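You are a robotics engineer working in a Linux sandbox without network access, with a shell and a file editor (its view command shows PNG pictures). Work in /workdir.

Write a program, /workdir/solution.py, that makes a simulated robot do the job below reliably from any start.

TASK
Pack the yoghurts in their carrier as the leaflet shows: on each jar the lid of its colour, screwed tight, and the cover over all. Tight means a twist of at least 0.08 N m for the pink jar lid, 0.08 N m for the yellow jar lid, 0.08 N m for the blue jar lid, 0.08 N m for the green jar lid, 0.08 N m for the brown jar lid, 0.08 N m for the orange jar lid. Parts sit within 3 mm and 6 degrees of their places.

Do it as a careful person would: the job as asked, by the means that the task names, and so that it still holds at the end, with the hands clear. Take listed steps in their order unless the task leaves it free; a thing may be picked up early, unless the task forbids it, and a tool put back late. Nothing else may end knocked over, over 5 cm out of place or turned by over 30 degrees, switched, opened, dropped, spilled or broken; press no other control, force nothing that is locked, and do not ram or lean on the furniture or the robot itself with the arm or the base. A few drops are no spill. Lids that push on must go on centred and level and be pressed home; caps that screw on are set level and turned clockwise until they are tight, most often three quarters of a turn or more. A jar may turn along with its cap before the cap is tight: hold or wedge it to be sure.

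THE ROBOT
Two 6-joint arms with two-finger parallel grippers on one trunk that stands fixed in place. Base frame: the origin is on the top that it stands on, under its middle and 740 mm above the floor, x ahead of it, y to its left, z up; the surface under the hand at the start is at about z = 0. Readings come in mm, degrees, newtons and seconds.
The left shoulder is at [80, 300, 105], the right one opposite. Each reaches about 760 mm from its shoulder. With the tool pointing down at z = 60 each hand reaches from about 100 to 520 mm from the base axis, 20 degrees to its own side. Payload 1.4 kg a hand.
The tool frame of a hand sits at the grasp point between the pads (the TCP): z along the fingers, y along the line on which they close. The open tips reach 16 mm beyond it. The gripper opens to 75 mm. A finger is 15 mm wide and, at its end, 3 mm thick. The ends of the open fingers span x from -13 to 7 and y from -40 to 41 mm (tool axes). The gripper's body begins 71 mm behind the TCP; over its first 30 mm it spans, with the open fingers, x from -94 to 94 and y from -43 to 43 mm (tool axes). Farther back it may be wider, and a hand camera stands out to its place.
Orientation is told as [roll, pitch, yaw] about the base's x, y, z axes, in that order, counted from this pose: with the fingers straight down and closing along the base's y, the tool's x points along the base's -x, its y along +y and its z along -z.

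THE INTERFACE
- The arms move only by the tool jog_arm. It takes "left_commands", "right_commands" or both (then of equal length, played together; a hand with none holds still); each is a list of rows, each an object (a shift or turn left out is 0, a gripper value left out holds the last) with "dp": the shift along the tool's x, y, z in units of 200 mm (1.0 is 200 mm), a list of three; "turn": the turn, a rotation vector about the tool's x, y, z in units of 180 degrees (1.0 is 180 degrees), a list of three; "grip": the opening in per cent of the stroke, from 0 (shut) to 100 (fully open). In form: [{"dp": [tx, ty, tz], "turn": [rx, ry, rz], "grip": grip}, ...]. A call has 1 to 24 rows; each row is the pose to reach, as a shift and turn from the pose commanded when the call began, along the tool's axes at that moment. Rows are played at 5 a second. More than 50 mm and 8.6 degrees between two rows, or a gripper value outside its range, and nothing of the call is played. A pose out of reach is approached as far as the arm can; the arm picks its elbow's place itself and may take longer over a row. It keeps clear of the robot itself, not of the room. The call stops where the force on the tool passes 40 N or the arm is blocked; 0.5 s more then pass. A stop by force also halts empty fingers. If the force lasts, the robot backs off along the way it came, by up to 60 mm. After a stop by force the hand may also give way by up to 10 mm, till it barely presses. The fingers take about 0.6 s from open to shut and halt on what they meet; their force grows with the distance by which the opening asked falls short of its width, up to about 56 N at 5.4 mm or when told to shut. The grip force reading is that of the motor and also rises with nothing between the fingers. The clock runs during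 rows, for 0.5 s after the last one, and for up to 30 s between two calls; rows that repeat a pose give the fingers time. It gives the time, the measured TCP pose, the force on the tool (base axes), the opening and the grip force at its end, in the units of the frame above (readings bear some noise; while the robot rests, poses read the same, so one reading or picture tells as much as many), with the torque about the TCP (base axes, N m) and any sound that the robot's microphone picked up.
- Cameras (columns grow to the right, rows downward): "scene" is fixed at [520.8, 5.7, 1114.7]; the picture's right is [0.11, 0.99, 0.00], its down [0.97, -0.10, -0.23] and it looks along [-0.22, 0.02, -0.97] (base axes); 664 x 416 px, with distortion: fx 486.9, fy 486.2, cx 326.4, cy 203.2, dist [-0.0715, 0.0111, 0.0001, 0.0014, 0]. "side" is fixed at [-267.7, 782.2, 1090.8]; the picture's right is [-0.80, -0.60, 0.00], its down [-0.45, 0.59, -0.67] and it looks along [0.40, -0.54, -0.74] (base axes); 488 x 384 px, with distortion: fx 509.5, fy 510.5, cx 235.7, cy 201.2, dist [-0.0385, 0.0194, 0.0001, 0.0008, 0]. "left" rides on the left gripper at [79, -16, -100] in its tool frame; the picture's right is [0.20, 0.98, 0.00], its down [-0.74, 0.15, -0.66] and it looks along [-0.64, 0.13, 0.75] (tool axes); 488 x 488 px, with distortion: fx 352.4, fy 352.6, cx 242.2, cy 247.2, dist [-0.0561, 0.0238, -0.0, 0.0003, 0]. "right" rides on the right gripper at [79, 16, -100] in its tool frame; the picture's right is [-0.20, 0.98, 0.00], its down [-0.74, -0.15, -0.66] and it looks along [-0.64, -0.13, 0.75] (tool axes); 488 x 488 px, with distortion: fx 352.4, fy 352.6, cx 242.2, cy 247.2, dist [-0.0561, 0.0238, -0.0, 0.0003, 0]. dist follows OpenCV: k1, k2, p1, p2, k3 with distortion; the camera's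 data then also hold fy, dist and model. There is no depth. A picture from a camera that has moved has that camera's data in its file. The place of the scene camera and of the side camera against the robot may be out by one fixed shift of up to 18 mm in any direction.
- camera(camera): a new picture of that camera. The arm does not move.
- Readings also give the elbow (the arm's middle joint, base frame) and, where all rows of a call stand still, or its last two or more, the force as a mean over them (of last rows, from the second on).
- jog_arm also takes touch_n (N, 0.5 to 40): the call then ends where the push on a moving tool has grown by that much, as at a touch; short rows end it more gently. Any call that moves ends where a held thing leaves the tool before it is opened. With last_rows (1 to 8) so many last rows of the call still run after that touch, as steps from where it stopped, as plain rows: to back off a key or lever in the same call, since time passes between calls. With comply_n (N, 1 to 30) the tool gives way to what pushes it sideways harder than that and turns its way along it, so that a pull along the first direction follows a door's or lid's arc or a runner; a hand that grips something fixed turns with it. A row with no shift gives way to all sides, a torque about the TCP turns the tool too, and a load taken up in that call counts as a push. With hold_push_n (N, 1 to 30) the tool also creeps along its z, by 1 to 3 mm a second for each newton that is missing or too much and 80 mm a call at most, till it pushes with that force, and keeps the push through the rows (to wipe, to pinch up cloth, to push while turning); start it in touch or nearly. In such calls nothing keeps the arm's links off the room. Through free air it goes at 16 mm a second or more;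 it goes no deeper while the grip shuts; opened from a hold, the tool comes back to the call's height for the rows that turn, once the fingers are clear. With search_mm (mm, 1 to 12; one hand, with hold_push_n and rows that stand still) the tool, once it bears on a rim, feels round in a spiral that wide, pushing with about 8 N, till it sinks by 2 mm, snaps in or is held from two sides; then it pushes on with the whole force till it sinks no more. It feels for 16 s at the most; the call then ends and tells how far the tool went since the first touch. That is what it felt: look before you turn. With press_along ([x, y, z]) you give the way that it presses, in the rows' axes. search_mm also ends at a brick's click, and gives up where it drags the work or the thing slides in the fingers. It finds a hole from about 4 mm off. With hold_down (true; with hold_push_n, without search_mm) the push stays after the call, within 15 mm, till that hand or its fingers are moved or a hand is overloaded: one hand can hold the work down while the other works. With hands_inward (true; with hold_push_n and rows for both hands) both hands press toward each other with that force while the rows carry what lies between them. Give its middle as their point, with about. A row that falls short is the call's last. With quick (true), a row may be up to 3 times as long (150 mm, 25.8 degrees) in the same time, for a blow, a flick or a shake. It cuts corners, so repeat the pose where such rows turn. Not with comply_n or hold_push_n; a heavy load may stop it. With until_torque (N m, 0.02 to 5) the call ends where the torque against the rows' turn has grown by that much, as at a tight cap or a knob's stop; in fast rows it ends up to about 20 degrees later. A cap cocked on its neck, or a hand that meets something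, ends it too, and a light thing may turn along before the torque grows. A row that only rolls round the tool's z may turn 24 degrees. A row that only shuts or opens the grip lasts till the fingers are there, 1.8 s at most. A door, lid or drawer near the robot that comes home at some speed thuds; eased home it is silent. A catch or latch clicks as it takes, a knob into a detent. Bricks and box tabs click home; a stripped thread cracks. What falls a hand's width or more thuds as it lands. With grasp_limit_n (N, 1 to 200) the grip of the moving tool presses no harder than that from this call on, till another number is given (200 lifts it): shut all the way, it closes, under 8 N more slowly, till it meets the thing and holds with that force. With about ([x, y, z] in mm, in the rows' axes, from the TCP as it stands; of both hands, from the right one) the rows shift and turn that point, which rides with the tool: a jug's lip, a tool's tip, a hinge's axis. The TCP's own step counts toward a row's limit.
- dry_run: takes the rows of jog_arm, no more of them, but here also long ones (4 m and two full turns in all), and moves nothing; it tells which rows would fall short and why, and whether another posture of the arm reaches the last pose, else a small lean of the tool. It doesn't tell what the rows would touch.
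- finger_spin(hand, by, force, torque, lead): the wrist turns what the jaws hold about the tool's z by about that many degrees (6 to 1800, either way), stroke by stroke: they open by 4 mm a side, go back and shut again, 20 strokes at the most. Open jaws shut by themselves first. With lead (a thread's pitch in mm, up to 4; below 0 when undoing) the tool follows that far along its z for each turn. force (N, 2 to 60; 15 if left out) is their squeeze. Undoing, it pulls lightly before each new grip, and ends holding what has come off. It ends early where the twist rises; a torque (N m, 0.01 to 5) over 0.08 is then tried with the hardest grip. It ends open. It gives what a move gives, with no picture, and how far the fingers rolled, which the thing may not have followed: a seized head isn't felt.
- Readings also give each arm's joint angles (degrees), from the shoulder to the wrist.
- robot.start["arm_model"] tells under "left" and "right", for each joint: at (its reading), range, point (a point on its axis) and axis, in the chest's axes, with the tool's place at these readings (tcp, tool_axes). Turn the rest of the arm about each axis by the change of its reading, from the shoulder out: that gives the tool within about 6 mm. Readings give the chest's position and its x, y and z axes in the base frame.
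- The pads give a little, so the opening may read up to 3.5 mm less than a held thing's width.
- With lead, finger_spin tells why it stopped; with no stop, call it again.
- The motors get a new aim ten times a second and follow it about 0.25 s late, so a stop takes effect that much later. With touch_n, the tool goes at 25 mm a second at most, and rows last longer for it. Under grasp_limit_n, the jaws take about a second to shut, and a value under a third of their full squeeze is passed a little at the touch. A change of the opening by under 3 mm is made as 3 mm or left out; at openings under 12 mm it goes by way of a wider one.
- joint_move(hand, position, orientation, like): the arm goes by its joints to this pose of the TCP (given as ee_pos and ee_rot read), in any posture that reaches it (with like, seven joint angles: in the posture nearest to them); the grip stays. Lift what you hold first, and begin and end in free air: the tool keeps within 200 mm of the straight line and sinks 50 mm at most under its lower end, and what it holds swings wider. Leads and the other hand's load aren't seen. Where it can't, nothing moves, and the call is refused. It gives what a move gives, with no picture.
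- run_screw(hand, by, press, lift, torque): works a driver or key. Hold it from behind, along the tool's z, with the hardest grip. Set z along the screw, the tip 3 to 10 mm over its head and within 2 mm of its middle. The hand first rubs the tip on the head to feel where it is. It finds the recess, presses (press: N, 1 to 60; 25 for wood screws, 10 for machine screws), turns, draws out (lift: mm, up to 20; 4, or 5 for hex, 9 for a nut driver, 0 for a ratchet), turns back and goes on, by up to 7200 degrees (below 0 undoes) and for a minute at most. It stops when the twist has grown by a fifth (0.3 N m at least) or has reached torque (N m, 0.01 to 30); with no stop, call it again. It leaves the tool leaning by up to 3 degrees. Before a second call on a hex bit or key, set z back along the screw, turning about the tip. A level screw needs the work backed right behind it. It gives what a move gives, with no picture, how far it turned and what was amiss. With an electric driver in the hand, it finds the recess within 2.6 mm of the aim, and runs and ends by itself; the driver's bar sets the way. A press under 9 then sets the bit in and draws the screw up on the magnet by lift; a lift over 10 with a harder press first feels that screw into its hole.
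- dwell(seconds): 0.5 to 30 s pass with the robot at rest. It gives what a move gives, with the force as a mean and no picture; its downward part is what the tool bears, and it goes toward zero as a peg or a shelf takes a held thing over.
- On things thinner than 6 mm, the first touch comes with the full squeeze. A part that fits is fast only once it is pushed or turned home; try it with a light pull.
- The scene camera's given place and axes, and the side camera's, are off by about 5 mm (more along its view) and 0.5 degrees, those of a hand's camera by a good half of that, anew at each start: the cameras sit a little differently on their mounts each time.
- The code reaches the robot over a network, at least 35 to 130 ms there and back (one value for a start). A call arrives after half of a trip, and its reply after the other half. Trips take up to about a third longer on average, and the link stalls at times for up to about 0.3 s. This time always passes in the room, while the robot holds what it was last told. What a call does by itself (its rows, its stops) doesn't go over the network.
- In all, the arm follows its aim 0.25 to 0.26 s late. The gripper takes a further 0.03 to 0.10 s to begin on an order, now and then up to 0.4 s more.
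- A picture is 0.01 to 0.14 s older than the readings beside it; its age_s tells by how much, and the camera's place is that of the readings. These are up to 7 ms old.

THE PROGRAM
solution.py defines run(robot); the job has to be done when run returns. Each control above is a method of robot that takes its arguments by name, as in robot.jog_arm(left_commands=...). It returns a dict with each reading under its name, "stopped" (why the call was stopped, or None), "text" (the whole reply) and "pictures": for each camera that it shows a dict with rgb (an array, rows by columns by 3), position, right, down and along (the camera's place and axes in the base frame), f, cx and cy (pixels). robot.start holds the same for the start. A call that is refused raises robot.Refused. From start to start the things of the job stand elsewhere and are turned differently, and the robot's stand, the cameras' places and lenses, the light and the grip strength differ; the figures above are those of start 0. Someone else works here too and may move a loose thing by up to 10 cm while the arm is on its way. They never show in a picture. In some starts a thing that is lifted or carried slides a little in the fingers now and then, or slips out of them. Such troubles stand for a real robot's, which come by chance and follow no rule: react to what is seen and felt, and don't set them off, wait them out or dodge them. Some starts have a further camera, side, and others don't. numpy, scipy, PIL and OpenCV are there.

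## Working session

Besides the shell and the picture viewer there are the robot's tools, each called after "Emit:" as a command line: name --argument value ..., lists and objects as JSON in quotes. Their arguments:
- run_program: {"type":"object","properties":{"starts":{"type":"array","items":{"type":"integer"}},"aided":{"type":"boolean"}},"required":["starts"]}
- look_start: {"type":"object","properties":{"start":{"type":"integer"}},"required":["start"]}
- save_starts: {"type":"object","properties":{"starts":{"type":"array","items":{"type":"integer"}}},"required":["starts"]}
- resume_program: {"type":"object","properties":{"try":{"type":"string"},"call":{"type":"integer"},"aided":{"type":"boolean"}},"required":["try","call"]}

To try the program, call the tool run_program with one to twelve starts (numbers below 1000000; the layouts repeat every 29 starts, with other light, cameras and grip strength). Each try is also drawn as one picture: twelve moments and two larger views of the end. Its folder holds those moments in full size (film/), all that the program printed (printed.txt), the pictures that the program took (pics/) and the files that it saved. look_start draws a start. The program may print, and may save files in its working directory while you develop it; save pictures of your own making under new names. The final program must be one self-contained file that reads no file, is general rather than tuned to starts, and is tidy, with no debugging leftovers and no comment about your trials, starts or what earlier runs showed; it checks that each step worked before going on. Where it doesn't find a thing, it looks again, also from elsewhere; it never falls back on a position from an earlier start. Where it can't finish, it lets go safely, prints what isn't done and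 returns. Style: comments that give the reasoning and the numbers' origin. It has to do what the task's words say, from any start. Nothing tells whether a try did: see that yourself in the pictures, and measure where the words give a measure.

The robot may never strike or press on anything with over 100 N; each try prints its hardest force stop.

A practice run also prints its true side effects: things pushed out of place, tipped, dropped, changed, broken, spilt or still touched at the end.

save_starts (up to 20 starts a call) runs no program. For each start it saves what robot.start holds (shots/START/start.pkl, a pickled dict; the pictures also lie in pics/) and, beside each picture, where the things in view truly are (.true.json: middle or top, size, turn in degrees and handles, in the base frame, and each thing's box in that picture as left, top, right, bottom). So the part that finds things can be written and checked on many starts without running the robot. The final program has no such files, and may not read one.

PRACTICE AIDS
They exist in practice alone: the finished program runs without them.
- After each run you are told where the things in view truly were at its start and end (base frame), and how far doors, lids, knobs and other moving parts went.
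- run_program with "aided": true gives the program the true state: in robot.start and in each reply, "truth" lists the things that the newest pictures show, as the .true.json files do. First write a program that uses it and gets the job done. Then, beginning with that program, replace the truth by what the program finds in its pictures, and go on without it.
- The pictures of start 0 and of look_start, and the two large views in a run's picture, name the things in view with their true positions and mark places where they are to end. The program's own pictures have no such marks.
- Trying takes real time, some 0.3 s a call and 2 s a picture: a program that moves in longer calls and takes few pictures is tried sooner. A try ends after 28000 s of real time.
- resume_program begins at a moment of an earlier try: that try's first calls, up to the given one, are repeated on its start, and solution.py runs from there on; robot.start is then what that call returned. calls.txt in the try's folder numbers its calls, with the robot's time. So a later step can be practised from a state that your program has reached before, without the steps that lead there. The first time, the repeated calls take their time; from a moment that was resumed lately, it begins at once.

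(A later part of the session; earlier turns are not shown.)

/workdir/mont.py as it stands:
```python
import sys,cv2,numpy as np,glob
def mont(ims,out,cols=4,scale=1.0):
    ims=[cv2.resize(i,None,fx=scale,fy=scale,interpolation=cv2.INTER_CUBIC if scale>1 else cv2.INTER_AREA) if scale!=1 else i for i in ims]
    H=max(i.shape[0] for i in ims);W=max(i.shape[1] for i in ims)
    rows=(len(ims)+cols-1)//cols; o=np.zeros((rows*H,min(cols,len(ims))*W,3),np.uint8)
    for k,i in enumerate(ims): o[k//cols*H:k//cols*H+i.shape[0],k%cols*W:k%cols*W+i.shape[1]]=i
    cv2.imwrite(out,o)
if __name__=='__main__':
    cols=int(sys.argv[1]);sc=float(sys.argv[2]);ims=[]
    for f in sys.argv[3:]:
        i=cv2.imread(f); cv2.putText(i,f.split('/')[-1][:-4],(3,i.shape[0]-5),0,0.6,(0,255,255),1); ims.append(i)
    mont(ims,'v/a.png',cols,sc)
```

Emit:
run_program --starts '[435,436,437,445,447,448,452,457,458,462]' --aided true

```text
start 435: the program ran to its end; ended at 1182 s after 601 calls; force stops 0; side effects: none; picture: runs/035_start435/film.png
truly, at the start (base frame, mm): yoghurt carrier middle [362.0, 26.0, 30.0], turned -90.0 degrees; pink yoghurt jar middle [169.0, 322.0, 43.0], turned 52.0 degrees; yellow yoghurt jar middle [478.0, -174.0, 50.0], turned 127.0 degrees; blue yoghurt jar middle [310.0, 271.0, 50.0], turned 176.0 degrees; green yoghurt jar middle [499.0, -368.0, 50.0], turned -64.0 degrees; brown yoghurt jar middle [215.0, 80.0, 50.0], turned -50.0 degrees; orange yoghurt jar middle [323.0, -361.0, 50.0], turned -173.0 degrees; carrier cover middle [442.0, 298.0, 56.0], turned -90.0 degrees; pink jar lid middle [525.0, -68.0, 20.0], turned 156.0 degrees; yellow jar lid middle [209.0, -351.0, 20.0], turned -108.0 degrees; blue jar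 lid middle [203.0, -219.0, 20.0], turned -150.0 degrees; green jar lid middle [553.0, -279.0, 16.0], turned 76.0 degrees; brown jar lid middle [392.0, -137.0, 20.0], turned -3.0 degrees; orange jar lid middle [226.0, -66.0, 20.0], turned 117.0 degrees; yoghurt leaflet middle [682.0, 246.0, 133.0], turned -90.0 degrees; jar board middle [372.0, 26.0, 6.0], turned -90.0 degrees
truly, at the end (base frame, mm): yoghurt carrier middle [362.0, 26.0, 30.0], turned -90.0 degrees; pink yoghurt jar middle [402.0, 103.0, 56.0], turned 0.0 degrees; yellow yoghurt jar middle [401.0, 27.0, 56.0], turned -180.0 degrees; blue yoghurt jar middle [403.0, -49.0, 56.0], turned 180.0 degrees; green yoghurt jar middle [322.0, 103.0, 56.0], turned 0.0 degrees; brown yoghurt jar middle [322.0, 27.0, 56.0], turned -180.0 degrees; orange yoghurt jar middle [322.0, -49.0, 56.0], turned -90.0 degrees; carrier cover middle [361.0, 27.0, 82.0], turned -90.0 degrees; pink jar lid middle [402.0, 103.0, 88.0], turned 97.0 degrees; yellow jar lid middle [401.0, 27.0, 88.0], turned -41.0 degrees; blue jar lid middle [403.0, -49.0, 88.0], turned -11.0 degrees; green jar lid middle [322.0, 103.0, 88.0], turned 91.0 degrees; brown jar lid middle [322.0, 27.0, 88.0], turned -90.0 degrees; orange jar lid middle [322.0, -49.0, 88.0], turned -23.0 degrees; jar board middle [372.0, 26.0, 6.0], turned -90.0 degrees

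start 436: the program ran to its end; ended at 1184 s after 604 calls; force stops 0; side effects: none; picture: runs/035_start436/film.png
truly, at the start (base frame, mm): yoghurt carrier middle [362.0, 26.0, 30.0], turned -90.0 degrees; pink yoghurt jar middle [234.0, 358.0, 50.0], turned 22.0 degrees; yellow yoghurt jar middle [454.0, -226.0, 50.0], turned -179.0 degrees; blue yoghurt jar middle [254.0, 263.0, 50.0], turned 124.0 degrees; green yoghurt jar middle [348.0, -172.0, 50.0], turned 8.0 degrees; brown yoghurt jar middle [158.0, 214.0, 38.0], turned 173.0 degrees; orange yoghurt jar middle [377.0, -411.0, 41.0], turned 151.0 degrees; carrier cover middle [442.0, 298.0, 56.0], turned -90.0 degrees; pink jar lid middle [555.0, 75.0, 16.0], turned 68.0 degrees; yellow jar lid middle [211.0, -310.0, 20.0], turned 30.0 degrees; blue jar lid middle [220.0, -54.0, 20.0], turned 109.0 degrees; green jar lid middle [556.0, -159.0, 16.0], turned -72.0 degrees; brown jar lid middle [549.0, -271.0, 18.0], turned 56.0 degrees; orange jar lid middle [187.0, -137.0, 15.0], turned -154.0 degrees; jar board middle [372.0, 26.0, 6.0], turned -90.0 degrees; yoghurt leaflet middle [715.0, 245.0, 133.0], turned -90.0 degrees
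truly, at the end (base frame, mm): yoghurt carrier middle [362.0, 26.0, 30.0], turned -90.0 degrees; pink yoghurt jar middle [403.0, 102.0, 56.0], turned 0.0 degrees; yellow yoghurt jar middle [401.0, 27.0, 56.0], turned -89.0 degrees; blue yoghurt jar middle [402.0, -49.0, 56.0], turned 90.0 degrees; green yoghurt jar middle [321.0, 103.0, 56.0], turned 0.0 degrees; brown yoghurt jar middle [321.0, 27.0, 56.0], turned 90.0 degrees; orange yoghurt jar middle [323.0, -51.0, 56.0], turned 0.0 degrees; carrier cover middle [362.0, 27.0, 82.0], turned -90.0 degrees; pink jar lid middle [403.0, 102.0, 88.0], turned 27.0 degrees; yellow jar lid middle [401.0, 27.0, 88.0], turned 117.0 degrees; blue jar lid middle [402.0, -49.0, 88.0], turned -9.0 degrees; green jar lid middle [321.0, 103.0, 88.0], turned -58.0 degrees; brown jar lid middle [321.0, 27.0, 88.0], turned 63.0 degrees; orange jar lid middle [323.0, -51.0, 88.0], turned -159.0 degrees; jar board middle [372.0, 26.0, 6.0], turned -90.0 degrees

start 437: the program ran to its end; ended at 1320 s after 656 calls; force stops 0; side effects: none; picture: runs/035_start437/film.png
truly, at the start (base frame, mm): yoghurt carrier middle [318.0, 24.0, 30.0], turned -92.0 degrees; pink yoghurt jar middle [231.0, 352.0, 50.0], turned 170.0 degrees; yellow yoghurt jar middle [448.0, -330.0, 50.0], turned -164.0 degrees; blue yoghurt jar middle [157.0, 47.0, 38.0], turned -108.0 degrees; green yoghurt jar middle [587.0, -258.0, 45.0], turned 120.0 degrees; brown yoghurt jar middle [158.0, 292.0, 38.0], turned 69.0 degrees; orange yoghurt jar middle [491.0, -141.0, 50.0], turned 77.0 degrees; carrier cover middle [398.0, 322.0, 56.0], turned 93.0 degrees; pink jar lid middle [559.0, 26.0, 15.0], turned -71.0 degrees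; yellow jar lid middle [215.0, -168.0, 20.0], turned -78.0 degrees; blue jar lid middle [223.0, -389.0, 15.0], turned -132.0 degrees; green jar lid middle [509.0, -58.0, 20.0], turned -110.0 degrees; brown jar lid middle [402.0, -170.0, 20.0], turned -54.0 degrees; orange jar lid middle [171.0, -274.0, 8.0], turned -37.0 degrees; jar board middle [372.0, 26.0, 6.0], turned -90.0 degrees; yoghurt leaflet middle [707.0, 253.0, 133.0], turned -90.0 degrees
truly, at the end (base frame, mm): yoghurt carrier middle [318.0, 24.0, 30.0], turned -92.0 degrees; pink yoghurt jar middle [360.0, 98.0, 56.0], turned 178.0 degrees; yellow yoghurt jar middle [358.0, 24.0, 56.0], turned -91.0 degrees; blue yoghurt jar middle [356.0, -52.0, 56.0], turned 178.0 degrees; green yoghurt jar middle [280.0, 101.0, 56.0], turned -92.0 degrees; brown yoghurt jar middle [278.0, 26.0, 56.0], turned -91.0 degrees; orange yoghurt jar middle [276.0, -52.0, 56.0], turned 88.0 degrees; carrier cover middle [317.0, 25.0, 82.0], turned 88.0 degrees; pink jar lid middle [360.0, 98.0, 88.0], turned 163.0 degrees; yellow jar lid middle [358.0, 24.0, 88.0], turned -173.0 degrees; blue jar lid middle [356.0, -52.0, 88.0], turned -169.0 degrees; green jar lid middle [280.0, 101.0, 88.0], turned -135.0 degrees; brown jar lid middle [278.0, 26.0, 88.0], turned -83.0 degrees; orange jar lid middle [276.0, -52.0, 88.0], turned -5.0 degrees; jar board middle [372.0, 26.0, 6.0], turned -90.0 degrees

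start 445: the program ran to its end; ended at 1342 s after 738 calls; force stops 0; side effects: none; picture: runs/035_start445/film.png
truly, at the start (base frame, mm): yoghurt carrier middle [362.0, 57.0, 30.0], turned -90.0 degrees; pink yoghurt jar middle [167.0, 311.0, 38.0], turned 74.0 degrees; yellow yoghurt jar middle [444.0, -230.0, 50.0], turned -58.0 degrees; blue yoghurt jar middle [139.0, 436.0, 25.0], turned -180.0 degrees; green yoghurt jar middle [586.0, -159.0, 39.0], turned 165.0 degrees; brown yoghurt jar middle [291.0, 252.0, 50.0], turned -67.0 degrees; orange yoghurt jar middle [442.0, -148.0, 50.0], turned -6.0 degrees; carrier cover middle [421.0, 375.0, 56.0], turned -89.0 degrees; pink jar lid middle [511.0, 7.0, 20.0], turned 177.0 degrees; yellow jar lid middle [253.0, -272.0, 20.0], turned 163.0 degrees; blue jar lid middle [184.0, -268.0, 15.0], turned -94.0 degrees; green jar lid middle [333.0, -243.0, 20.0], turned 167.0 degrees; brown jar lid middle [554.0, -341.0, 15.0], turned -106.0 degrees; orange jar lid middle [191.0, -179.0, 16.0], turned -147.0 degrees; jar board middle [372.0, 57.0, 6.0], turned -90.0 degrees; yoghurt leaflet middle [701.0, 244.0, 133.0], turned -90.0 degrees
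truly, at the end (base frame, mm): yoghurt carrier middle [362.0, 56.0, 30.0], turned -90.0 degrees; pink yoghurt jar middle [403.0, 132.0, 56.0], turned 90.0 degrees; yellow yoghurt jar middle [402.0, 57.0, 56.0], turned 90.0 degrees; blue yoghurt jar middle [401.0, -19.0, 56.0], turned -90.0 degrees; green yoghurt jar middle [322.0, 133.0, 56.0], turned -90.0 degrees; brown yoghurt jar middle [322.0, 57.0, 56.0], turned -89.0 degrees; orange yoghurt jar middle [323.0, -21.0, 56.0], turned -89.0 degrees; carrier cover middle [361.0, 57.0, 82.0], turned 90.0 degrees; pink jar lid middle [403.0, 132.0, 88.0], turned 178.0 degrees; yellow jar lid middle [402.0, 57.0, 88.0], turned -146.0 degrees; blue jar lid middle [401.0, -19.0, 88.0], turned -51.0 degrees; green jar lid middle [322.0, 133.0, 88.0], turned -133.0 degrees; brown jar lid middle [322.0, 57.0, 88.0], turned -67.0 degrees; orange jar lid middle [323.0, -21.0, 88.0], turned -125.0 degrees; jar board middle [372.0, 57.0, 6.0], turned -90.0 degrees

start 447: the program ran to its end; ended at 1207 s after 620 calls; force stops 0; side effects: none; picture: runs/035_start447/film.png
truly, at the start (base frame, mm): yoghurt carrier middle [362.0, 26.0, 30.0], turned -90.0 degrees; pink yoghurt jar middle [302.0, 258.0, 50.0], turned -130.0 degrees; yellow yoghurt jar middle [429.0, -235.0, 50.0], turned 71.0 degrees; blue yoghurt jar middle [171.0, 170.0, 38.0], turned -150.0 degrees; green yoghurt jar middle [432.0, -403.0, 42.0], turned -89.0 degrees; brown yoghurt jar middle [178.0, 371.0, 44.0], turned -131.0 degrees; orange yoghurt jar middle [444.0, -150.0, 50.0], turned 13.0 degrees; carrier cover middle [471.0, 323.0, 56.0], turned 85.0 degrees; pink jar lid middle [534.0, -243.0, 20.0], turned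 -6.0 degrees; yellow jar lid middle [297.0, -248.0, 20.0], turned 129.0 degrees; blue jar lid middle [183.0, 85.0, 15.0], turned -60.0 degrees; green jar lid middle [493.0, -70.0, 20.0], turned 86.0 degrees; brown jar lid middle [360.0, -365.0, 20.0], turned 24.0 degrees; orange jar lid middle [165.0, -181.0, 8.0], turned -17.0 degrees; jar board middle [372.0, 26.0, 6.0], turned -90.0 degrees; yoghurt leaflet middle [701.0, 244.0, 133.0], turned -90.0 degrees
truly, at the end (base frame, mm): yoghurt carrier middle [362.0, 26.0, 30.0], turned -90.0 degrees; pink yoghurt jar middle [402.0, 103.0, 56.0], turned -90.0 degrees; yellow yoghurt jar middle [402.0, 27.0, 56.0], turned 90.0 degrees; blue yoghurt jar middle [403.0, -49.0, 56.0], turned 90.0 degrees; green yoghurt jar middle [321.0, 103.0, 56.0], turned 0.0 degrees; brown yoghurt jar middle [322.0, 27.0, 56.0], turned 0.0 degrees; orange yoghurt jar middle [322.0, -51.0, 56.0], turned 90.0 degrees; carrier cover middle [362.0, 26.0, 82.0], turned 90.0 degrees; pink jar lid middle [402.0, 103.0, 88.0], turned 19.0 degrees; yellow jar lid middle [402.0, 27.0, 88.0], turned 35.0 degrees; blue jar lid middle [403.0, -49.0, 88.0], turned -148.0 degrees; green jar lid middle [321.0, 103.0, 88.0], turned 67.0 degrees; brown jar lid middle [322.0, 27.0, 88.0], turned 120.0 degrees; orange jar lid middle [322.0, -51.0, 88.0], turned 10.0 degrees; jar board middle [372.0, 26.0, 6.0], turned -90.0 degrees

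start 448: the program ran to its end; ended at 1250 s after 619 calls; force stops 0; side effects: none; picture: runs/035_start448/film.png
truly, at the start (base frame, mm): yoghurt carrier middle [362.0, 26.0, 30.0], turned -90.0 degrees; pink yoghurt jar middle [136.0, 51.0, 25.0], turned -2.0 degrees; yellow yoghurt jar middle [525.0, -228.0, 50.0], turned -80.0 degrees; blue yoghurt jar middle [238.0, 423.0, 50.0], turned 47.0 degrees; green yoghurt jar middle [484.0, -357.0, 50.0], turned 20.0 degrees; brown yoghurt jar middle [135.0, 165.0, 25.0], turned 72.0 degrees; orange yoghurt jar middle [446.0, -233.0, 50.0], turned 158.0 degrees; carrier cover middle [454.0, 352.0, 56.0], turned -19.0 degrees; pink jar lid middle [516.0, -68.0, 20.0], turned 102.0 degrees; yellow jar lid middle [209.0, -383.0, 15.0], turned 171.0 degrees; blue jar lid middle [247.0, -183.0, 20.0], turned 89.0 degrees; green jar lid middle [399.0, -323.0, 20.0], turned 82.0 degrees; brown jar lid middle [387.0, -157.0, 20.0], turned -101.0 degrees; orange jar lid middle [164.0, -156.0, 8.0], turned -83.0 degrees; jar board middle [372.0, 26.0, 6.0], turned -90.0 degrees; yoghurt leaflet middle [709.0, 245.0, 133.0], turned -90.0 degrees
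truly, at the end (base frame, mm): yoghurt carrier middle [362.0, 26.0, 30.0], turned -90.0 degrees; pink yoghurt jar middle [403.0, 103.0, 56.0], turned 0.0 degrees; yellow yoghurt jar middle [402.0, 27.0, 56.0], turned -90.0 degrees; blue yoghurt jar middle [401.0, -49.0, 56.0], turned 90.0 degrees; green yoghurt jar middle [321.0, 103.0, 56.0], turned 90.0 degrees; brown yoghurt jar middle [322.0, 27.0, 56.0], turned -90.0 degrees; orange yoghurt jar middle [322.0, -49.0, 56.0], turned 90.0 degrees; carrier cover middle [362.0, 25.0, 82.0], turned -90.0 degrees; pink jar lid middle [403.0, 103.0, 88.0], turned 102.0 degrees; yellow jar lid middle [402.0, 27.0, 88.0], turned -98.0 degrees; blue jar lid middle [401.0, -49.0, 88.0], turned 126.0 degrees; green jar lid middle [321.0, 103.0, 88.0], turned 80.0 degrees; brown jar lid middle [322.0, 27.0, 88.0], turned 142.0 degrees; orange jar lid middle [322.0, -49.0, 88.0], turned 128.0 degrees; jar board middle [372.0, 26.0, 6.0], turned -90.0 degrees

start 452: the program ran to its end; ended at 1376 s after 705 calls; force stops 0; side effects: none; picture: runs/035_start452/film.png
truly, at the start (base frame, mm): yoghurt carrier middle [468.0, 102.0, 29.0], turned -1.0 degrees; pink yoghurt jar middle [169.0, 190.0, 43.0], turned 29.0 degrees; yellow yoghurt jar middle [502.0, -68.0, 50.0], turned -164.0 degrees; blue yoghurt jar middle [204.0, 411.0, 50.0], turned -76.0 degrees; green yoghurt jar middle [359.0, -261.0, 50.0], turned -102.0 degrees; brown yoghurt jar middle [272.0, 193.0, 50.0], turned -161.0 degrees; orange yoghurt jar middle [481.0, -404.0, 43.0], turned 16.0 degrees; carrier cover middle [437.0, 345.0, 56.0], turned -176.0 degrees; pink jar lid middle [350.0, -64.0, 20.0], turned 132.0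 degrees; yellow jar lid middle [192.0, -156.0, 17.0], turned -166.0 degrees; blue jar lid middle [268.0, -20.0, 20.0], turned 85.0 degrees; green jar lid middle [404.0, -333.0, 20.0], turned 96.0 degrees; brown jar lid middle [510.0, -244.0, 20.0], turned -121.0 degrees; orange jar lid middle [192.0, -11.0, 16.0], turned -16.0 degrees; jar board middle [372.0, 26.0, 6.0], turned -90.0 degrees; yoghurt leaflet middle [701.0, 244.0, 133.0], turned -90.0 degrees
truly, at the end (base frame, mm): yoghurt carrier middle [467.0, 100.0, 29.0], turned -2.0 degrees; pink yoghurt jar middle [393.0, 142.0, 55.0], turned -2.0 degrees; yellow yoghurt jar middle [470.0, 141.0, 54.0], turned -92.0 degrees; blue yoghurt jar middle [546.0, 138.0, 53.0], turned 178.0 degrees; green yoghurt jar middle [390.0, 64.0, 55.0], turned -2.0 degrees; brown yoghurt jar middle [465.0, 60.0, 54.0], turned 178.0 degrees; orange yoghurt jar middle [543.0, 57.0, 53.0], turned 178.0 degrees; carrier cover middle [468.0, 100.0, 81.0], turned 178.0 degrees; pink jar lid middle [393.0, 142.0, 88.0], turned 82.0 degrees; yellow jar lid middle [470.0, 141.0, 87.0], turned -144.0 degrees; blue jar lid middle [546.0, 138.0, 86.0], turned 57.0 degrees; green jar lid middle [391.0, 64.0, 88.0], turned -178.0 degrees; brown jar lid middle [466.0, 60.0, 87.0], turned -59.0 degrees; orange jar lid middle [544.0, 57.0, 86.0], turned 58.0 degrees; jar board middle [372.0, 26.0, 6.0], turned -90.0 degrees

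start 457: the program ran to its end; ended at 1639 s after 787 calls; force stops 0; side effects: none; picture: runs/035_start457/film.png
truly, at the start (base frame, mm): yoghurt carrier middle [362.0, -24.0, 30.0], turned -90.0 degrees; pink yoghurt jar middle [179.0, 328.0, 44.0], turned 49.0 degrees; yellow yoghurt jar middle [499.0, -257.0, 50.0], turned 43.0 degrees; blue yoghurt jar middle [157.0, 175.0, 38.0], turned 129.0 degrees; green yoghurt jar middle [445.0, -408.0, 50.0], turned -2.0 degrees; brown yoghurt jar middle [283.0, 316.0, 50.0], turned -89.0 degrees; orange yoghurt jar middle [582.0, -66.0, 32.0], turned 140.0 degrees; carrier cover middle [450.0, 350.0, 54.0], turned -178.0 degrees; pink jar lid middle [559.0, -335.0, 15.0], turned 1.0 degrees; yellow jar lid middle [270.0, -436.0, 16.0], turned -1.0 degrees; blue jar lid middle [192.0, -318.0, 16.0], turned 71.0 degrees; green jar lid middle [401.0, -231.0, 20.0], turned 75.0 degrees; brown jar lid middle [355.0, -430.0, 18.0], turned -81.0 degrees; orange jar lid middle [219.0, 35.0, 20.0], turned 63.0 degrees; jar board middle [372.0, -24.0, 6.0], turned -90.0 degrees; carton leaflet middle [703.0, -243.0, 133.0], turned -90.0 degrees
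truly, at the end (base frame, mm): yoghurt carrier middle [362.0, -24.0, 30.0], turned -90.0 degrees; pink yoghurt jar middle [321.0, -99.0, 56.0], turned -180.0 degrees; yellow yoghurt jar middle [322.0, -25.0, 56.0], turned 0.0 degrees; blue yoghurt jar middle [322.0, 52.0, 56.0], turned 90.0 degrees; green yoghurt jar middle [401.0, -99.0, 56.0], turned 0.0 degrees; brown yoghurt jar middle [402.0, -23.0, 56.0], turned 90.0 degrees; orange yoghurt jar middle [402.0, 53.0, 56.0], turned -180.0 degrees; carrier cover middle [363.0, -25.0, 82.0], turned 90.0 degrees; pink jar lid middle [321.0, -99.0, 88.0], turned 21.0 degrees; yellow jar lid middle [322.0, -25.0, 88.0], turned 156.0 degrees; blue jar lid middle [322.0, 52.0, 88.0], turned -162.0 degrees; green jar lid middle [401.0, -99.0, 88.0], turned 6.0 degrees; brown jar lid middle [402.0, -23.0, 88.0], turned 7.0 degrees; orange jar lid middle [402.0, 53.0, 88.0], turned -11.0 degrees; jar board middle [372.0, -24.0, 6.0], turned -90.0 degrees

start 458: the program ran to its end; ended at 1379 s after 695 calls; force stops 0; side effects: none; picture: runs/035_start458/film.png
truly, at the start (base frame, mm): yoghurt carrier middle [311.0, 36.0, 30.0], turned 0.0 degrees; pink yoghurt jar middle [188.0, 352.0, 50.0], turned -33.0 degrees; yellow yoghurt jar middle [322.0, -453.0, 43.0], turned 82.0 degrees; blue yoghurt jar middle [107.0, 151.0, 38.0], turned -162.0 degrees; green yoghurt jar middle [517.0, -305.0, 44.0], turned 57.0 degrees; brown yoghurt jar middle [246.0, 211.0, 50.0], turned -2.0 degrees; orange yoghurt jar middle [539.0, 7.0, 41.0], turned -8.0 degrees; carrier cover middle [392.0, 248.0, 56.0], turned -90.0 degrees; pink jar lid middle [334.0, -291.0, 20.0], turned -176.0 degrees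; yellow jar lid middle [164.0, -114.0, 20.0], turned -168.0 degrees; blue jar lid middle [135.0, -38.0, 15.0], turned -12.0 degrees; green jar lid middle [403.0, -271.0, 20.0], turned 179.0 degrees; brown jar lid middle [498.0, -113.0, 18.0], turned 18.0 degrees; orange jar lid middle [108.0, 65.0, 8.0], turned -49.0 degrees; carton leaflet middle [651.0, -242.0, 133.0], turned -90.0 degrees; yoghurt leaflet middle [651.0, 194.0, 133.0], turned -90.0 degrees
truly, at the end (base frame, mm): yoghurt carrier middle [311.0, 36.0, 30.0], turned 0.0 degrees; pink yoghurt jar middle [235.0, 77.0, 56.0], turned -180.0 degrees; yellow yoghurt jar middle [312.0, 75.0, 56.0], turned -180.0 degrees; blue yoghurt jar middle [387.0, 77.0, 56.0], turned -180.0 degrees; green yoghurt jar middle [235.0, -5.0, 56.0], turned -179.0 degrees; brown yoghurt jar middle [310.0, -3.0, 56.0], turned -90.0 degrees; orange yoghurt jar middle [387.0, -3.0, 56.0], turned 90.0 degrees; carrier cover middle [310.0, 35.0, 82.0], turned -179.0 degrees; pink jar lid middle [235.0, 77.0, 88.0], turned 162.0 degrees; yellow jar lid middle [312.0, 75.0, 88.0], turned -152.0 degrees; blue jar lid middle [387.0, 77.0, 88.0], turned -163.0 degrees; green jar lid middle [235.0, -5.0, 88.0], turned 163.0 degrees; brown jar lid middle [310.0, -3.0, 88.0], turned 25.0 degrees; orange jar lid middle [387.0, -3.0, 88.0], turned -178.0 degrees; jar board middle [322.0, -24.0, 6.0], turned -90.0 degrees

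start 462: the program ran to its end; ended at 1840 s after 886 calls; force stops 0; side effects: none; picture: runs/035_start462/film.png
truly, at the start (base frame, mm): yoghurt carrier middle [389.0, 69.0, 30.0], turned 11.0 degrees; pink yoghurt jar middle [233.0, 275.0, 50.0], turned 158.0 degrees; yellow yoghurt jar middle [546.0, -166.0, 50.0], turned -79.0 degrees; blue yoghurt jar middle [174.0, 387.0, 41.0], turned 162.0 degrees; green yoghurt jar middle [460.0, -298.0, 50.0], turned -63.0 degrees; brown yoghurt jar middle [144.0, 130.0, 30.0], turned 90.0 degrees; orange yoghurt jar middle [490.0, -80.0, 50.0], turned -49.0 degrees; carrier cover middle [477.0, 338.0, 56.0], turned 107.0 degrees; pink jar lid middle [558.0, -246.0, 18.0], turned 41.0 degrees; yellow jar lid middle [203.0, 18.0, 17.0], turned 159.0 degrees; blue jar lid middle [203.0, -220.0, 17.0], turned -133.0 degrees; green jar lid middle [563.0, -327.0, 16.0], turned -95.0 degrees; brown jar lid middle [386.0, -204.0, 20.0], turned -155.0 degrees; orange jar lid middle [288.0, -165.0, 20.0], turned 68.0 degrees; jar board middle [381.0, 48.0, 6.0], turned -90.0 degrees; yoghurt leaflet middle [701.0, 244.0, 133.0], turned -90.0 degrees
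truly, at the end (base frame, mm): yoghurt carrier middle [389.0, 69.0, 30.0], turned 11.0 degrees; pink yoghurt jar middle [307.0, 93.0, 56.0], turned -79.0 degrees; yellow yoghurt jar middle [381.0, 107.0, 56.0], turned 11.0 degrees; blue yoghurt jar middle [456.0, 122.0, 56.0], turned -79.0 degrees; green yoghurt jar middle [321.0, 16.0, 56.0], turned -79.0 degrees; brown yoghurt jar middle [396.0, 31.0, 56.0], turned 11.0 degrees; orange yoghurt jar middle [472.0, 44.0, 56.0], turned 11.0 degrees; carrier cover middle [388.0, 69.0, 82.0], turned 11.0 degrees; pink jar lid middle [307.0, 93.0, 88.0], turned -1.0 degrees; yellow jar lid middle [381.0, 107.0, 88.0], turned 140.0 degrees; blue jar lid middle [456.0, 122.0, 88.0], turned -147.0 degrees; green jar lid middle [321.0, 16.0, 88.0], turned -53.0 degrees; brown jar lid middle [396.0, 31.0, 88.0], turned -86.0 degrees; orange jar lid middle [472.0, 44.0, 88.0], turned 54.0 degrees; jar board middle [381.0, 48.0, 6.0], turned -90.0 degrees
```

```bash
cd /workdir && for d in runs/035_start*; do echo "== $d"; grep -v "locate ->\|take \|look_at_work\|sink\|stroke\|pack \|set_down\|^   \|survey" $d/log.txt | cut -c1-170 | head -30; done
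```

```text
== runs/035_start435
[73] find ['cover', 'pink jar', 'yellow jar']
[91] track_held -> not seen
[93] track_held -> not seen
[329] the yellow lid is not where it was
[334] find ['yellow lid']
[397] track_held -> not seen
[399] track_held -> not seen
[404] track_held -> not seen
[407] feel_round -> at [-1.  -0.3  7.2] tilt 1.4 yaw 15.4 F [0.2, -0.9, 3.9]
[602] All is packed.
[602] END real 2321 cpu 212
== runs/035_start436
[71] find ['cover', 'pink jar', 'yellow jar']
[71] mouth orange jar 0.06 -> 0.06  tilt 52
[79] find ['blue jar']
[476] the brown lid is not where it was
[487] the brown lid is not where it was
[605] All is packed.
[605] END real 2188 cpu 173
== runs/035_start437
[73] find ['cover', 'pink jar', 'yellow jar']
[224] track_held -> not seen
[227] track_held -> not seen
[320] the pink lid is not where it was
[657] All is packed.
[657] END real 2330 cpu 228
== runs/035_start445
[73] find ['cover', 'pink jar', 'yellow jar']
[114] the pink jar is not where it was
[285] feel_round -> at [ 0.8  0.2 17.9] tilt 0.3 yaw -0.0 F [-1.1, -1.8, -2.9]
[306] !! stopped stopped in row 4 (left hand): the held thing left the tool; the commanded pose is now the measured one
[306] the left arm was stopped: stopped in row 4 (left hand): the held thing left the tool; the commanded pose is now the measured one
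[353] !! stopped stopped in row 4 (right hand): the held thing left the tool; the commanded pose is now the measured one
[353] the right arm was stopped: stopped in row 4 (right hand): the held thing left the tool; the commanded pose is now the measured one
[499] track_held -> not seen
[501] track_held -> not seen
[705] !! stopped stopped in row 7 (left hand): the held thing left the tool; the commanded pose is now the measured one
[705] the left arm was stopped: stopped in row 7 (left hand): the held thing left the tool; the commanded pose is now the measured one
[739] All is packed.
[739] END real 2459 cpu 200
== runs/035_start447
[66] find ['cover', 'pink jar', 'yellow jar']
[112] find ['pink jar']
[238] track_held -> not seen
[241] track_held -> not seen
[621] All is packed.
[621] END real 2242 cpu 176
== runs/035_start448
[73] find ['cover', 'pink jar', 'yellow jar']
[132] the yellow jar is not where it was
[170] the cover is not where it was
[174] find ['cover']
[382] feel_round -> at [-1.3  0.3  5.2] tilt 1.1 yaw 0.3 F [-3.2, -2.3, -0.1]
[620] All is packed.
[620] END real 2240 cpu 191
== runs/035_start452
[74] find ['cover', 'pink jar', 'yellow jar']
[115] feel_round -> at [-0.9 -0.  17.3] tilt 0.5 yaw 0.0 F [-1.8, -1.8, -2.5]
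[149] the yellow jar is not seen in its pocket
[288] feel_round -> at [-0.1  2.1 28.6] tilt 1.4 yaw 0.7 F [-3.0, -2.2, -1.1]
[288] the orange jar stands on the rim
[299] feel_round -> at [ 3.5  3.1 31.8] tilt 1.7 yaw 0.5 F [8.0, 2.0, 0.5]
[299] the orange jar stands on the rim
[310] feel_round -> at [ 1.1  2.  30.4] tilt 1.3 yaw 0.7 F [-3.6, -1.0, -1.3]
[310] the orange jar stands on the rim
[347] feel_round -> at [-0.7  0.1 19.4] tilt 0.1 yaw 0.2 F [-2.3, -0.4, -2.0]
[359] the pink lid is not where it was
[368] the pink lid is not where it was
[706] All is packed.
[706] END real 2464 cpu 210
== runs/035_start457
[72] find ['cover', 'pink jar', 'yellow jar']
[108] the pink jar is not where it was
[121] the pink jar is not where it was
[126] find ['pink jar']
[377] the orange jar is not seen in its pocket
[400] !! stopped stopped in row 21 (right hand): the arm was blocked; the commanded pose is now the measured one
[400] the right arm was stopped: stopped in row 21 (right hand): the arm was blocked; the commanded pose is now the measured one
[528] !! stopped stopped in row 10 (right hand): the arm was blocked (arm near the robot's body); the commanded pose is now the measured one
[528] the right arm was stopped: stopped in row 10 (right hand): the arm was blocked (arm near the robot's body); the commanded pose is now the measured one
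[529] !! right hand out of reach, approached as far as the arm can: row 2 (row 2: the arm would meet the robot's body; short by 5.0 mm and 4.0 degrees)
[529] the right arm was stopped: a row fell short
[666] track_held -> not seen
[756] the carrier is not where it was
[763] the carrier is not where it was
[781] feel_round -> at [-2.4 -1.9  2.3] tilt 0.3 yaw 0.6 F [-1.7, 0.5, -1.9]
[788] All is packed.
[788] END real 2811 cpu 288
== runs/035_start458
[73] find ['cover', 'pink jar', 'yellow jar']
[73] mouth blue jar 0.06 -> 0.06  tilt 12
[133] the pink jar is not where it was
[146] the pink jar is not where it was
[193] track_held -> not seen
[195] track_held -> not seen
[227] feel_round -> at [ 0.8 -1.6 20.5] tilt 0.3 yaw -0.2 F [-0.7, -2.7, -3.0]
[232] the yellow jar is not seen in its pocket
[564] the brown lid is not where it was
[577] the brown lid is not where it was
[696] All is packed.
[696] END real 2409 cpu 224
== runs/035_start462
[68] find ['cover', 'pink jar', 'yellow jar']
[68] mouth green jar 0.06 -> 0.08  tilt 4
[159] the pink jar is not where it was
[172] the pink jar is not where it was
[230] feel_round -> at [-1.6 -1.8 20.3] tilt 0.3 yaw 0.1 F [-1.4, -1.0, -2.6]
[366] track_held -> not seen
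[372] the brown jar is not seen in its pocket
[438] the pink lid is not where it was
[442] find ['pink lid']
[456] the pink lid is not where it was
[570] the blue lid is not where it was
[581] the blue lid is not where it was
[601] track_held -> not seen
[603] track_held -> not seen
[814] the carrier is not where it was
[821] the carrier is not where it was
[836] feel_round -> at [ 0.5 -7.4  9.7] tilt 2.8 yaw -0.4 F [-1.1, 0.6, 2.6]
[839] feel_round -> at [-3.3  1.7 10.9] tilt 1.9 yaw -0.0 F [-0.5, 1.1, 2.9]
[840] the cover is not down on the carrier
[854] feel_round -> at [ 3.  -8.2 10.6] tilt 2.9 yaw -0.5 F [-1.4, 0.3, 2.3]
[857] feel_round -> at [ 1.3 -7.3 14.8] tilt 4.4 yaw -0.2 F [-3.5, 1.8, -0.2]
[858] the cover is not down on the carrier
[880] feel_round -> at [ 2.8 -0.9  0.2] tilt 1.2 yaw -1.3 F [2.7, -0.5, -0.7]
[887] All is packed.
[887] END real 3120 cpu 309
```

```bash
cd /workdir && for s in 457 458 462; do echo "== $s"; awk -F'[][]' '$2>=75 && $2<=200' runs/035_start$s/log.txt | cut -c1-200 | head -42; done
```

```text
== 457
[76] survey -> 
[76] pack ==== pink jar real 812 cpu 136 mem 317
[81] locate -> 2 views pink jar [174. 330.  40.] tilt 22 err [-5.  2. -4.] truetilt 18
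[86] locate -> 2 views blue jar [156. 177.  35.] tilt 0 err [-1.  2. -3.] truetilt 0
[91] locate -> 2 views green jar [ 443. -414.   52.] tilt 0 err [-2. -6.  2.] truetilt 0
[95] locate -> 2 views pink lid [ 557. -340.   22.] tilt 17 err [-2. -5.  7.] truetilt 18
[99] locate -> 2 views brown lid [ 351. -436.   22.] tilt 26 err [-4. -6.  4.] truetilt 27
[103] locate -> 1 views pink jar [176. 331.  40.] tilt 18 err [-3.  3. -4.] truetilt 18
[104] take left pitch 15 h 4 askew 12
[108] the pink jar is not where it was
[114] locate -> 2 views pink jar [171. 324.  47.] tilt 22 err [-8. -4.  3.] truetilt 18
[117] locate -> 1 views pink jar [170. 318.  53.] tilt 21 err [ -9. -10.   9.] truetilt 18
[118] take left pitch 15 h -10 askew 12
[121] the pink jar is not where it was
[126] find ['pink jar']
[147] locate -> 1 views pink jar [178. 330.  39.] tilt 18 err [-1.  2. -5.] truetilt 18
[150] locate -> 1 views pink jar [178. 331.  39.] tilt 18 err [-1.  3. -5.] truetilt 18
[151] take left pitch 15 h 4 askew 19
[161] take -> w 52.4 pitch 11 h 4 grip [1.7 1.1 4. ] pink jar [176. 333.  91.] tilt 5 err [-2.  2. -6.] truetilt 11
[161] set_down [427.5 182.5  49.5] tilt 0
[171] locate -> 1 views pink jar [425. 185.  48.] tilt 0 err [-1.  5. -2.] truetilt 0
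[171] take left pitch -45 h 16 askew 0
[182] take -> w 49.6 pitch -45 h 15 grip [10.2 -0.4 11.4] pink jar [403. 162.  79.] tilt 2 err [-1.  3. -2.] truetilt 2
[184] look_at_work -> off seat [17.7 14.2 92.5] tilt 2.3 yaw 0.2 grip [10.3 -0.5 10.3] pitch -44 h 15 | true off seat [17.  13.  90.5] yaw 0 tilt 2
[190] look_at_work -> off seat [ 1.5 -0.6 38.3] tilt 0.6 yaw -0.0 grip [10.1 -0.4 10.9] pitch -44 h 15 | true off seat [-1.   1.  37.5] yaw 0 tilt 1
[191] sink -> at [ 1.9 -0.7 16.8] tilt 0.3 yaw 0.1 F [1.0, -2.3, -2.5]
[196] pack -> True true off seat [-1.  -0.   0.5] yaw 0 tilt 0
[196] pack ==== yellow jar real 1120 cpu 172 mem 317
[199] locate -> 1 views yellow jar [ 497. -261.   51.] tilt 0 err [-2. -4.  1.] truetilt 0
[199] take right pitch -45 h 16 askew 0
== 458
[120] survey -> 
[120] pack ==== pink jar real 837 cpu 124 mem 368
[126] locate -> 2 views blue jar [103. 151.  40.] tilt 1 err [-4.  0.  2.] truetilt 0
[130] locate -> 1 views pink jar [185. 353.  51.] tilt 1 err [-3.  1.  1.] truetilt 0
[131] take left pitch 0 h 16 askew 0
[133] the pink jar is not where it was
[137] locate -> 2 views pink jar [185. 353.  51.] tilt 1 err [-3.  1.  1.] truetilt 0
[140] locate -> 1 views pink jar [184. 352.  51.] tilt 1 err [-4. -0.  1.] truetilt 0
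[141] take left pitch 0 h 16 askew 0
[146] the pink jar is not where it was
[151] locate -> 2 views pink jar [185. 353.  51.] tilt 1 err [-3.  1.  1.] truetilt 0
[154] locate -> 1 views pink jar [185. 353.  51.] tilt 1 err [-3.  1.  1.] truetilt 0
[155] take left pitch 0 h 16 askew 0
[165] take -> w 49.7 pitch -1 h 14 grip [ 0.6  0.  14.4] pink jar [185. 352. 103.] tilt 2 err [-3. -1.  3.] truetilt 0
[167] look_at_work -> off seat [-19.5  31.9  90.1] tilt 6.2 yaw 0.4 grip [ 0.9  0.  13.3] pitch -0 h 13 | true off seat [-21.   30.   89.5] yaw 1 tilt 6
[172] look_at_work -> off seat [ 0.6 -0.5 40.5] tilt 0.6 yaw -0.3 grip [ 0.7  0.2 13.8] pitch -1 h 14 | true off seat [ 0.  -1.  38.5] yaw 0 tilt 1
[173] sink -> at [-0.5  1.5 17.7] tilt 0.4 yaw 0.3 F [-1.2, 1.2, -2.4]
[178] pack -> True true off seat [-1.   0.   0.5] yaw 1 tilt 0
[178] pack ==== yellow jar real 964 cpu 136 mem 368
[181] locate -> 1 views yellow jar [ 318. -455.   43.] tilt 19 err [-4. -2. -0.] truetilt 19
[181] take right pitch 60 h 4 askew 0
[193] track_held -> not seen
[193] take -> w 49.7 pitch 60 h 3 grip [-2.7  0.   0.4] yellow jar [ 319. -427.   81.] tilt 19 err [-5. -3.  1.] truetilt 20
[193] set_down [ 327.5 -155.    37. ] tilt 90
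[195] track_held -> not seen
== 462
[125] survey -> 
[125] pack ==== pink jar real 939 cpu 158 mem 356
[130] locate -> 2 views yellow jar [ 542. -165.   49.] tilt 1 err [-4.  1. -1.] truetilt 0
[135] locate -> 2 views blue jar [172. 389.  43.] tilt 12 err [-2.  2.  2.] truetilt 12
[140] locate -> 2 views green jar [ 461. -304.   52.] tilt 1 err [ 1. -6.  2.] truetilt 0
[145] locate -> 2 views brown jar [139. 134.  34.] tilt 89 err [-5.  4.  4.] truetilt 90
[150] locate -> 2 views green lid [ 563. -330.   12.] tilt 22 err [ 0. -3. -4.] truetilt 22
[154] locate -> 1 views pink jar [278. 301.  50.] tilt 0 err [-5.  2.  0.] truetilt 0
[155] take left pitch 0 h 16 askew 0
[159] the pink jar is not where it was
[164] locate -> 2 views pink jar [278. 301.  50.] tilt 1 err [-5.  2.  0.] truetilt 0
[167] locate -> 1 views pink jar [279. 301.  50.] tilt 0 err [-4.  2.  0.] truetilt 0
[168] take left pitch 0 h 16 askew 0
[172] the pink jar is not where it was
[177] locate -> 2 views pink jar [279. 301.  50.] tilt 1 err [-4.  2. -0.] truetilt 0
[180] locate -> 1 views pink jar [278. 302.  51.] tilt 1 err [-5.  3.  1.] truetilt 0
[181] take left pitch 0 h 16 askew 0
[191] take -> w 49.6 pitch 0 h 14 grip [ 1.7  0.2 13.8] pink jar [278. 303. 101.] tilt 2 err [-2.  3.  1.] truetilt 1
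[193] look_at_work -> off seat [-23.1  28.8  98.8] tilt 5.2 yaw 0.4 grip [ 2.   0.1 13.1] pitch 0 h 13 | true off seat [-23.   27.1  96.5] yaw 0 tilt 6
[198] look_at_work -> off seat [-2.   1.2 40.2] tilt 0.4 yaw -0.2 grip [ 2.1  0.1 12.8] pitch 0 h 13 | true off seat [-1.7  0.6 37.5] yaw 0 tilt 0
[199] sink -> at [-0.2 -0.6 17.7] tilt 0.1 yaw 0.4 F [2.3, -1.3, -1.4]
```

```bash
cd /workdir && awk -F'[][]' '($2>=370 && $2<=415)||($2>=505 && $2<=545)' runs/035_start457/log.txt | cut -c1-220; cat dl.py
```

```text
[371] look_at_work -> off seat [ 1.1 -0.2 40.3] tilt 1.4 yaw 0.1 grip [15.  -0.1  8.8] pitch -57 h 17 | true off seat [ 0.   1.  39.5] yaw 0 tilt 3
[372] sink -> at [ 0.2 -0.7 18.4] tilt 0.2 yaw -0.2 F [0.5, 0.5, -2.4]
[377] the orange jar is not seen in its pocket
[383] locate -> 2 views orange jar [402.  54.  52.] tilt 0 err [-1.  1. -4.] truetilt 0
[383] pack -> True true off seat [ 1.  -1.   0.5] yaw 0 tilt 0
[383] pack ==== pink lid real 1624 cpu 206 mem 317
[386] locate -> 1 views pink lid [ 553. -340.   19.] tilt 17 err [-6. -5.  4.] truetilt 18
[386] take right pitch -40 h 11 askew 0
[399] take -> w 47.4 pitch -40 h 12 grip [-4.4  0.1 19.3] pink lid [ 555. -334.   67.] tilt 19 err [26. -3. 16.] truetilt 19
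[400] !! stopped stopped in row 21 (right hand): the arm was blocked; the commanded pose is now the measured one
[400] the right arm was stopped: stopped in row 21 (right hand): the arm was blocked; the commanded pose is now the measured one
[405] look_at_work -> off seat [ 3.  -5.6 46.8] tilt 4.6 yaw 30.8 grip [-4.3  0.1 18.6] pitch -40 h 12 | true off seat [ 2. -5. 46.] yaw 21 tilt 5
[410] look_at_work -> off seat [ 0.1  0.7 23.1] tilt 0.4 yaw 29.7 grip [-4.2  0.2 18.4] pitch -40 h 11 | true off seat [-1.  1. 22.] yaw 20 tilt 1
[411] sink -> at [ 2.3 -1.2  6.2] tilt 1.1 yaw 30.2 F [-1.1, -1.2, 1.9]
[412]    stroke 17 turned 123.76 before 0.00  h 5.19 [-0.01, -0.01, 0.06] w 47.60
[509]    stroke 15 turned 5.21 before 400.84 stopped in row 3 ( h 0.84 [-0.1, 0.04, -0.08] w 47.60
[510]    stroke 3 turned 9.50 before 406.05  h 0.75 [-0.19, 0.05, 0.19] w 47.60
[511]    stroke 3 turned 8.76 before 415.55  h 1.04 [-0.12, 0.12, 0.35] w 47.60
[516]    stroke 3 turned 10.35 before 424.31  h 0.52 [-0.07, -0.03, 0.09] w 47.40
[517]    stroke 19 turned 19.13 before 434.66 stopped in row 4 ( h 0.53 [-0.05, 0.02, 0.0] w 47.20
[518]    stroke 3 turned 8.54 before 453.79  h 0.41 [0.07, -0.04, 0.46] w 47.60
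[519]    stroke 3 turned 7.73 before 462.33  h 0.24 [0.08, 0.02, 0.63] w 48.00
[520]    stroke 3 turned -4.26 before 470.06  h 0.45 [-0.03, -0.06, -0.04] w 47.80
[521]    stroke 2 turned -0.09 before 470.06  h 0.95 [0.02, 0.02, 0.09] w 47.80
[523] pack -> True true off seat [-1.  0.  0.] yaw -23 tilt 0
[523] pack ==== blue lid real 1992 cpu 223 mem 317
[528] !! stopped stopped in row 10 (right hand): the arm was blocked (arm near the robot's body); the commanded pose is now the measured one
[528] the right arm was stopped: stopped in row 10 (right hand): the arm was blocked (arm near the robot's body); the commanded pose is now the measured one
[529] !! right hand out of reach, approached as far as the arm can: row 2 (row 2: the arm would meet the robot's body; short by 5.0 mm and 4.0 degrees)
[529] the right arm was stopped: a row fell short
[533] locate -> 1 views blue lid [ 188. -319.   24.] tilt 22 err [-4. -1.  8.] truetilt 22
[537] take right pitch 10 h 11 askew 0
"""offline loader"""
import glob,pickle,sys,time,os
for _f in sorted(glob.glob(os.environ.get('SRC','/workdir/src')+'/*.py')): exec(compile(open(_f).read(),_f,'exec'))
from mont import mont
np.set_printoptions(precision=2,suppress=True,linewidth=220)
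class FakeRobot:
    Refused=Exception
    def __init__(s,start): s.start=start
def load_rec(f):
    out=[]
    with open(f,'rb') as h:
        while True:
            try: e=pickle.load(h)
            except EOFError: return out
            out+=e if isinstance(e,list) else [e]
class Run:
    def __init__(s,d):
        s.dir=d if '/' in d else glob.glob('/workdir/runs/'+d)[0]; s.rec=load_rec(s.dir+'/rec.pkl')
    def at(s,k):
        """packer as it stood when call k was made (readings after it); .view if it was a picture"""
        p=Packer(FakeRobot(s.rec[0]['reply'])); p.truth={}
        for e in s.rec[:k+1]:
            if 'reply' in e:
                p.link.readings.update(e['reply'])
                for t in e['reply'].get('truth') or []: p.truth[t['name']]=t
        st=s.rec[k]['state']; p.by={t.name:t for t in p.room.things}
        for a in p.arms:
            a.__dict__.update(st['arms'][a.name]); a.held=a.held and p.by[a.held]
        for n,v in st['things'].items(): t=p.by[n]; t.at,t.seat,t.doubted,t.doubts=v
        p.room.board,w,p.room.leaflets=st["room"]; p.room.right_edge=w[1,3]+14 if np.ndim(w) else w
        p.view=s.view(k,p); return p
    def view(s,k,p):
        for c,q in s.rec[k].get('pics',{}).items():
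            for a in p.arms:
                if a.name==c:
                    w=[e['reply'][c+'_gripper_width'] for e in s.rec[:k+1] if c+'_gripper_width' in e.get('reply',{})][-1]
                    v=View(a,dict(q,rgb=cv2.imdecode(q['rgb'],1)),[x for o in p.arms for x in (o.trunk(o.q) if o is a else o.prisms(o.q))]); v.opening=w; v.k=k; return v
    def shots(s,tag=''): return [k for k,e in enumerate(s.rec) if e['control']=='camera' and tag in e.get('tag','')]
def bgr(v): return np.ascontiguousarray(v.rgb[...,::-1])
def dots(im,uv,c=(0,0,255),s=1,r=1):
    for p in np.reshape(uv,(-1,2)):
        if np.isfinite(p).all() and abs(p).max()<5000: cv2.circle(im,tuple(int(x) for x in np.round(((p+.5)*s-.5)*16)),int(16*r),c,-1,cv2.LINE_AA,4)
    return im
def big(im,s): return cv2.resize(im,None,fx=s,fy=s,interpolation=cv2.INTER_CUBIC)
def draw(p,v,s=1,held=True):
    im=big(bgr(v),s)
    for t in p.room.things:
        at=t.at
        for a in p.arms:
            if a.held is t and held: at=a.tool@a.grip
        if at is None: continue
        for e in (carrier_outline if t.kind=='carrier' else outline_of(t))(at,v):
            if len(e.points): dots(im,v.project(carry(at,e.points)),(0,0,255) if t.kind!='carrier' else (255,0,0),s,.8)
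    cv2.putText(im,str(v.k),(3,18),0,.6,(0,255,255),2); return im
```

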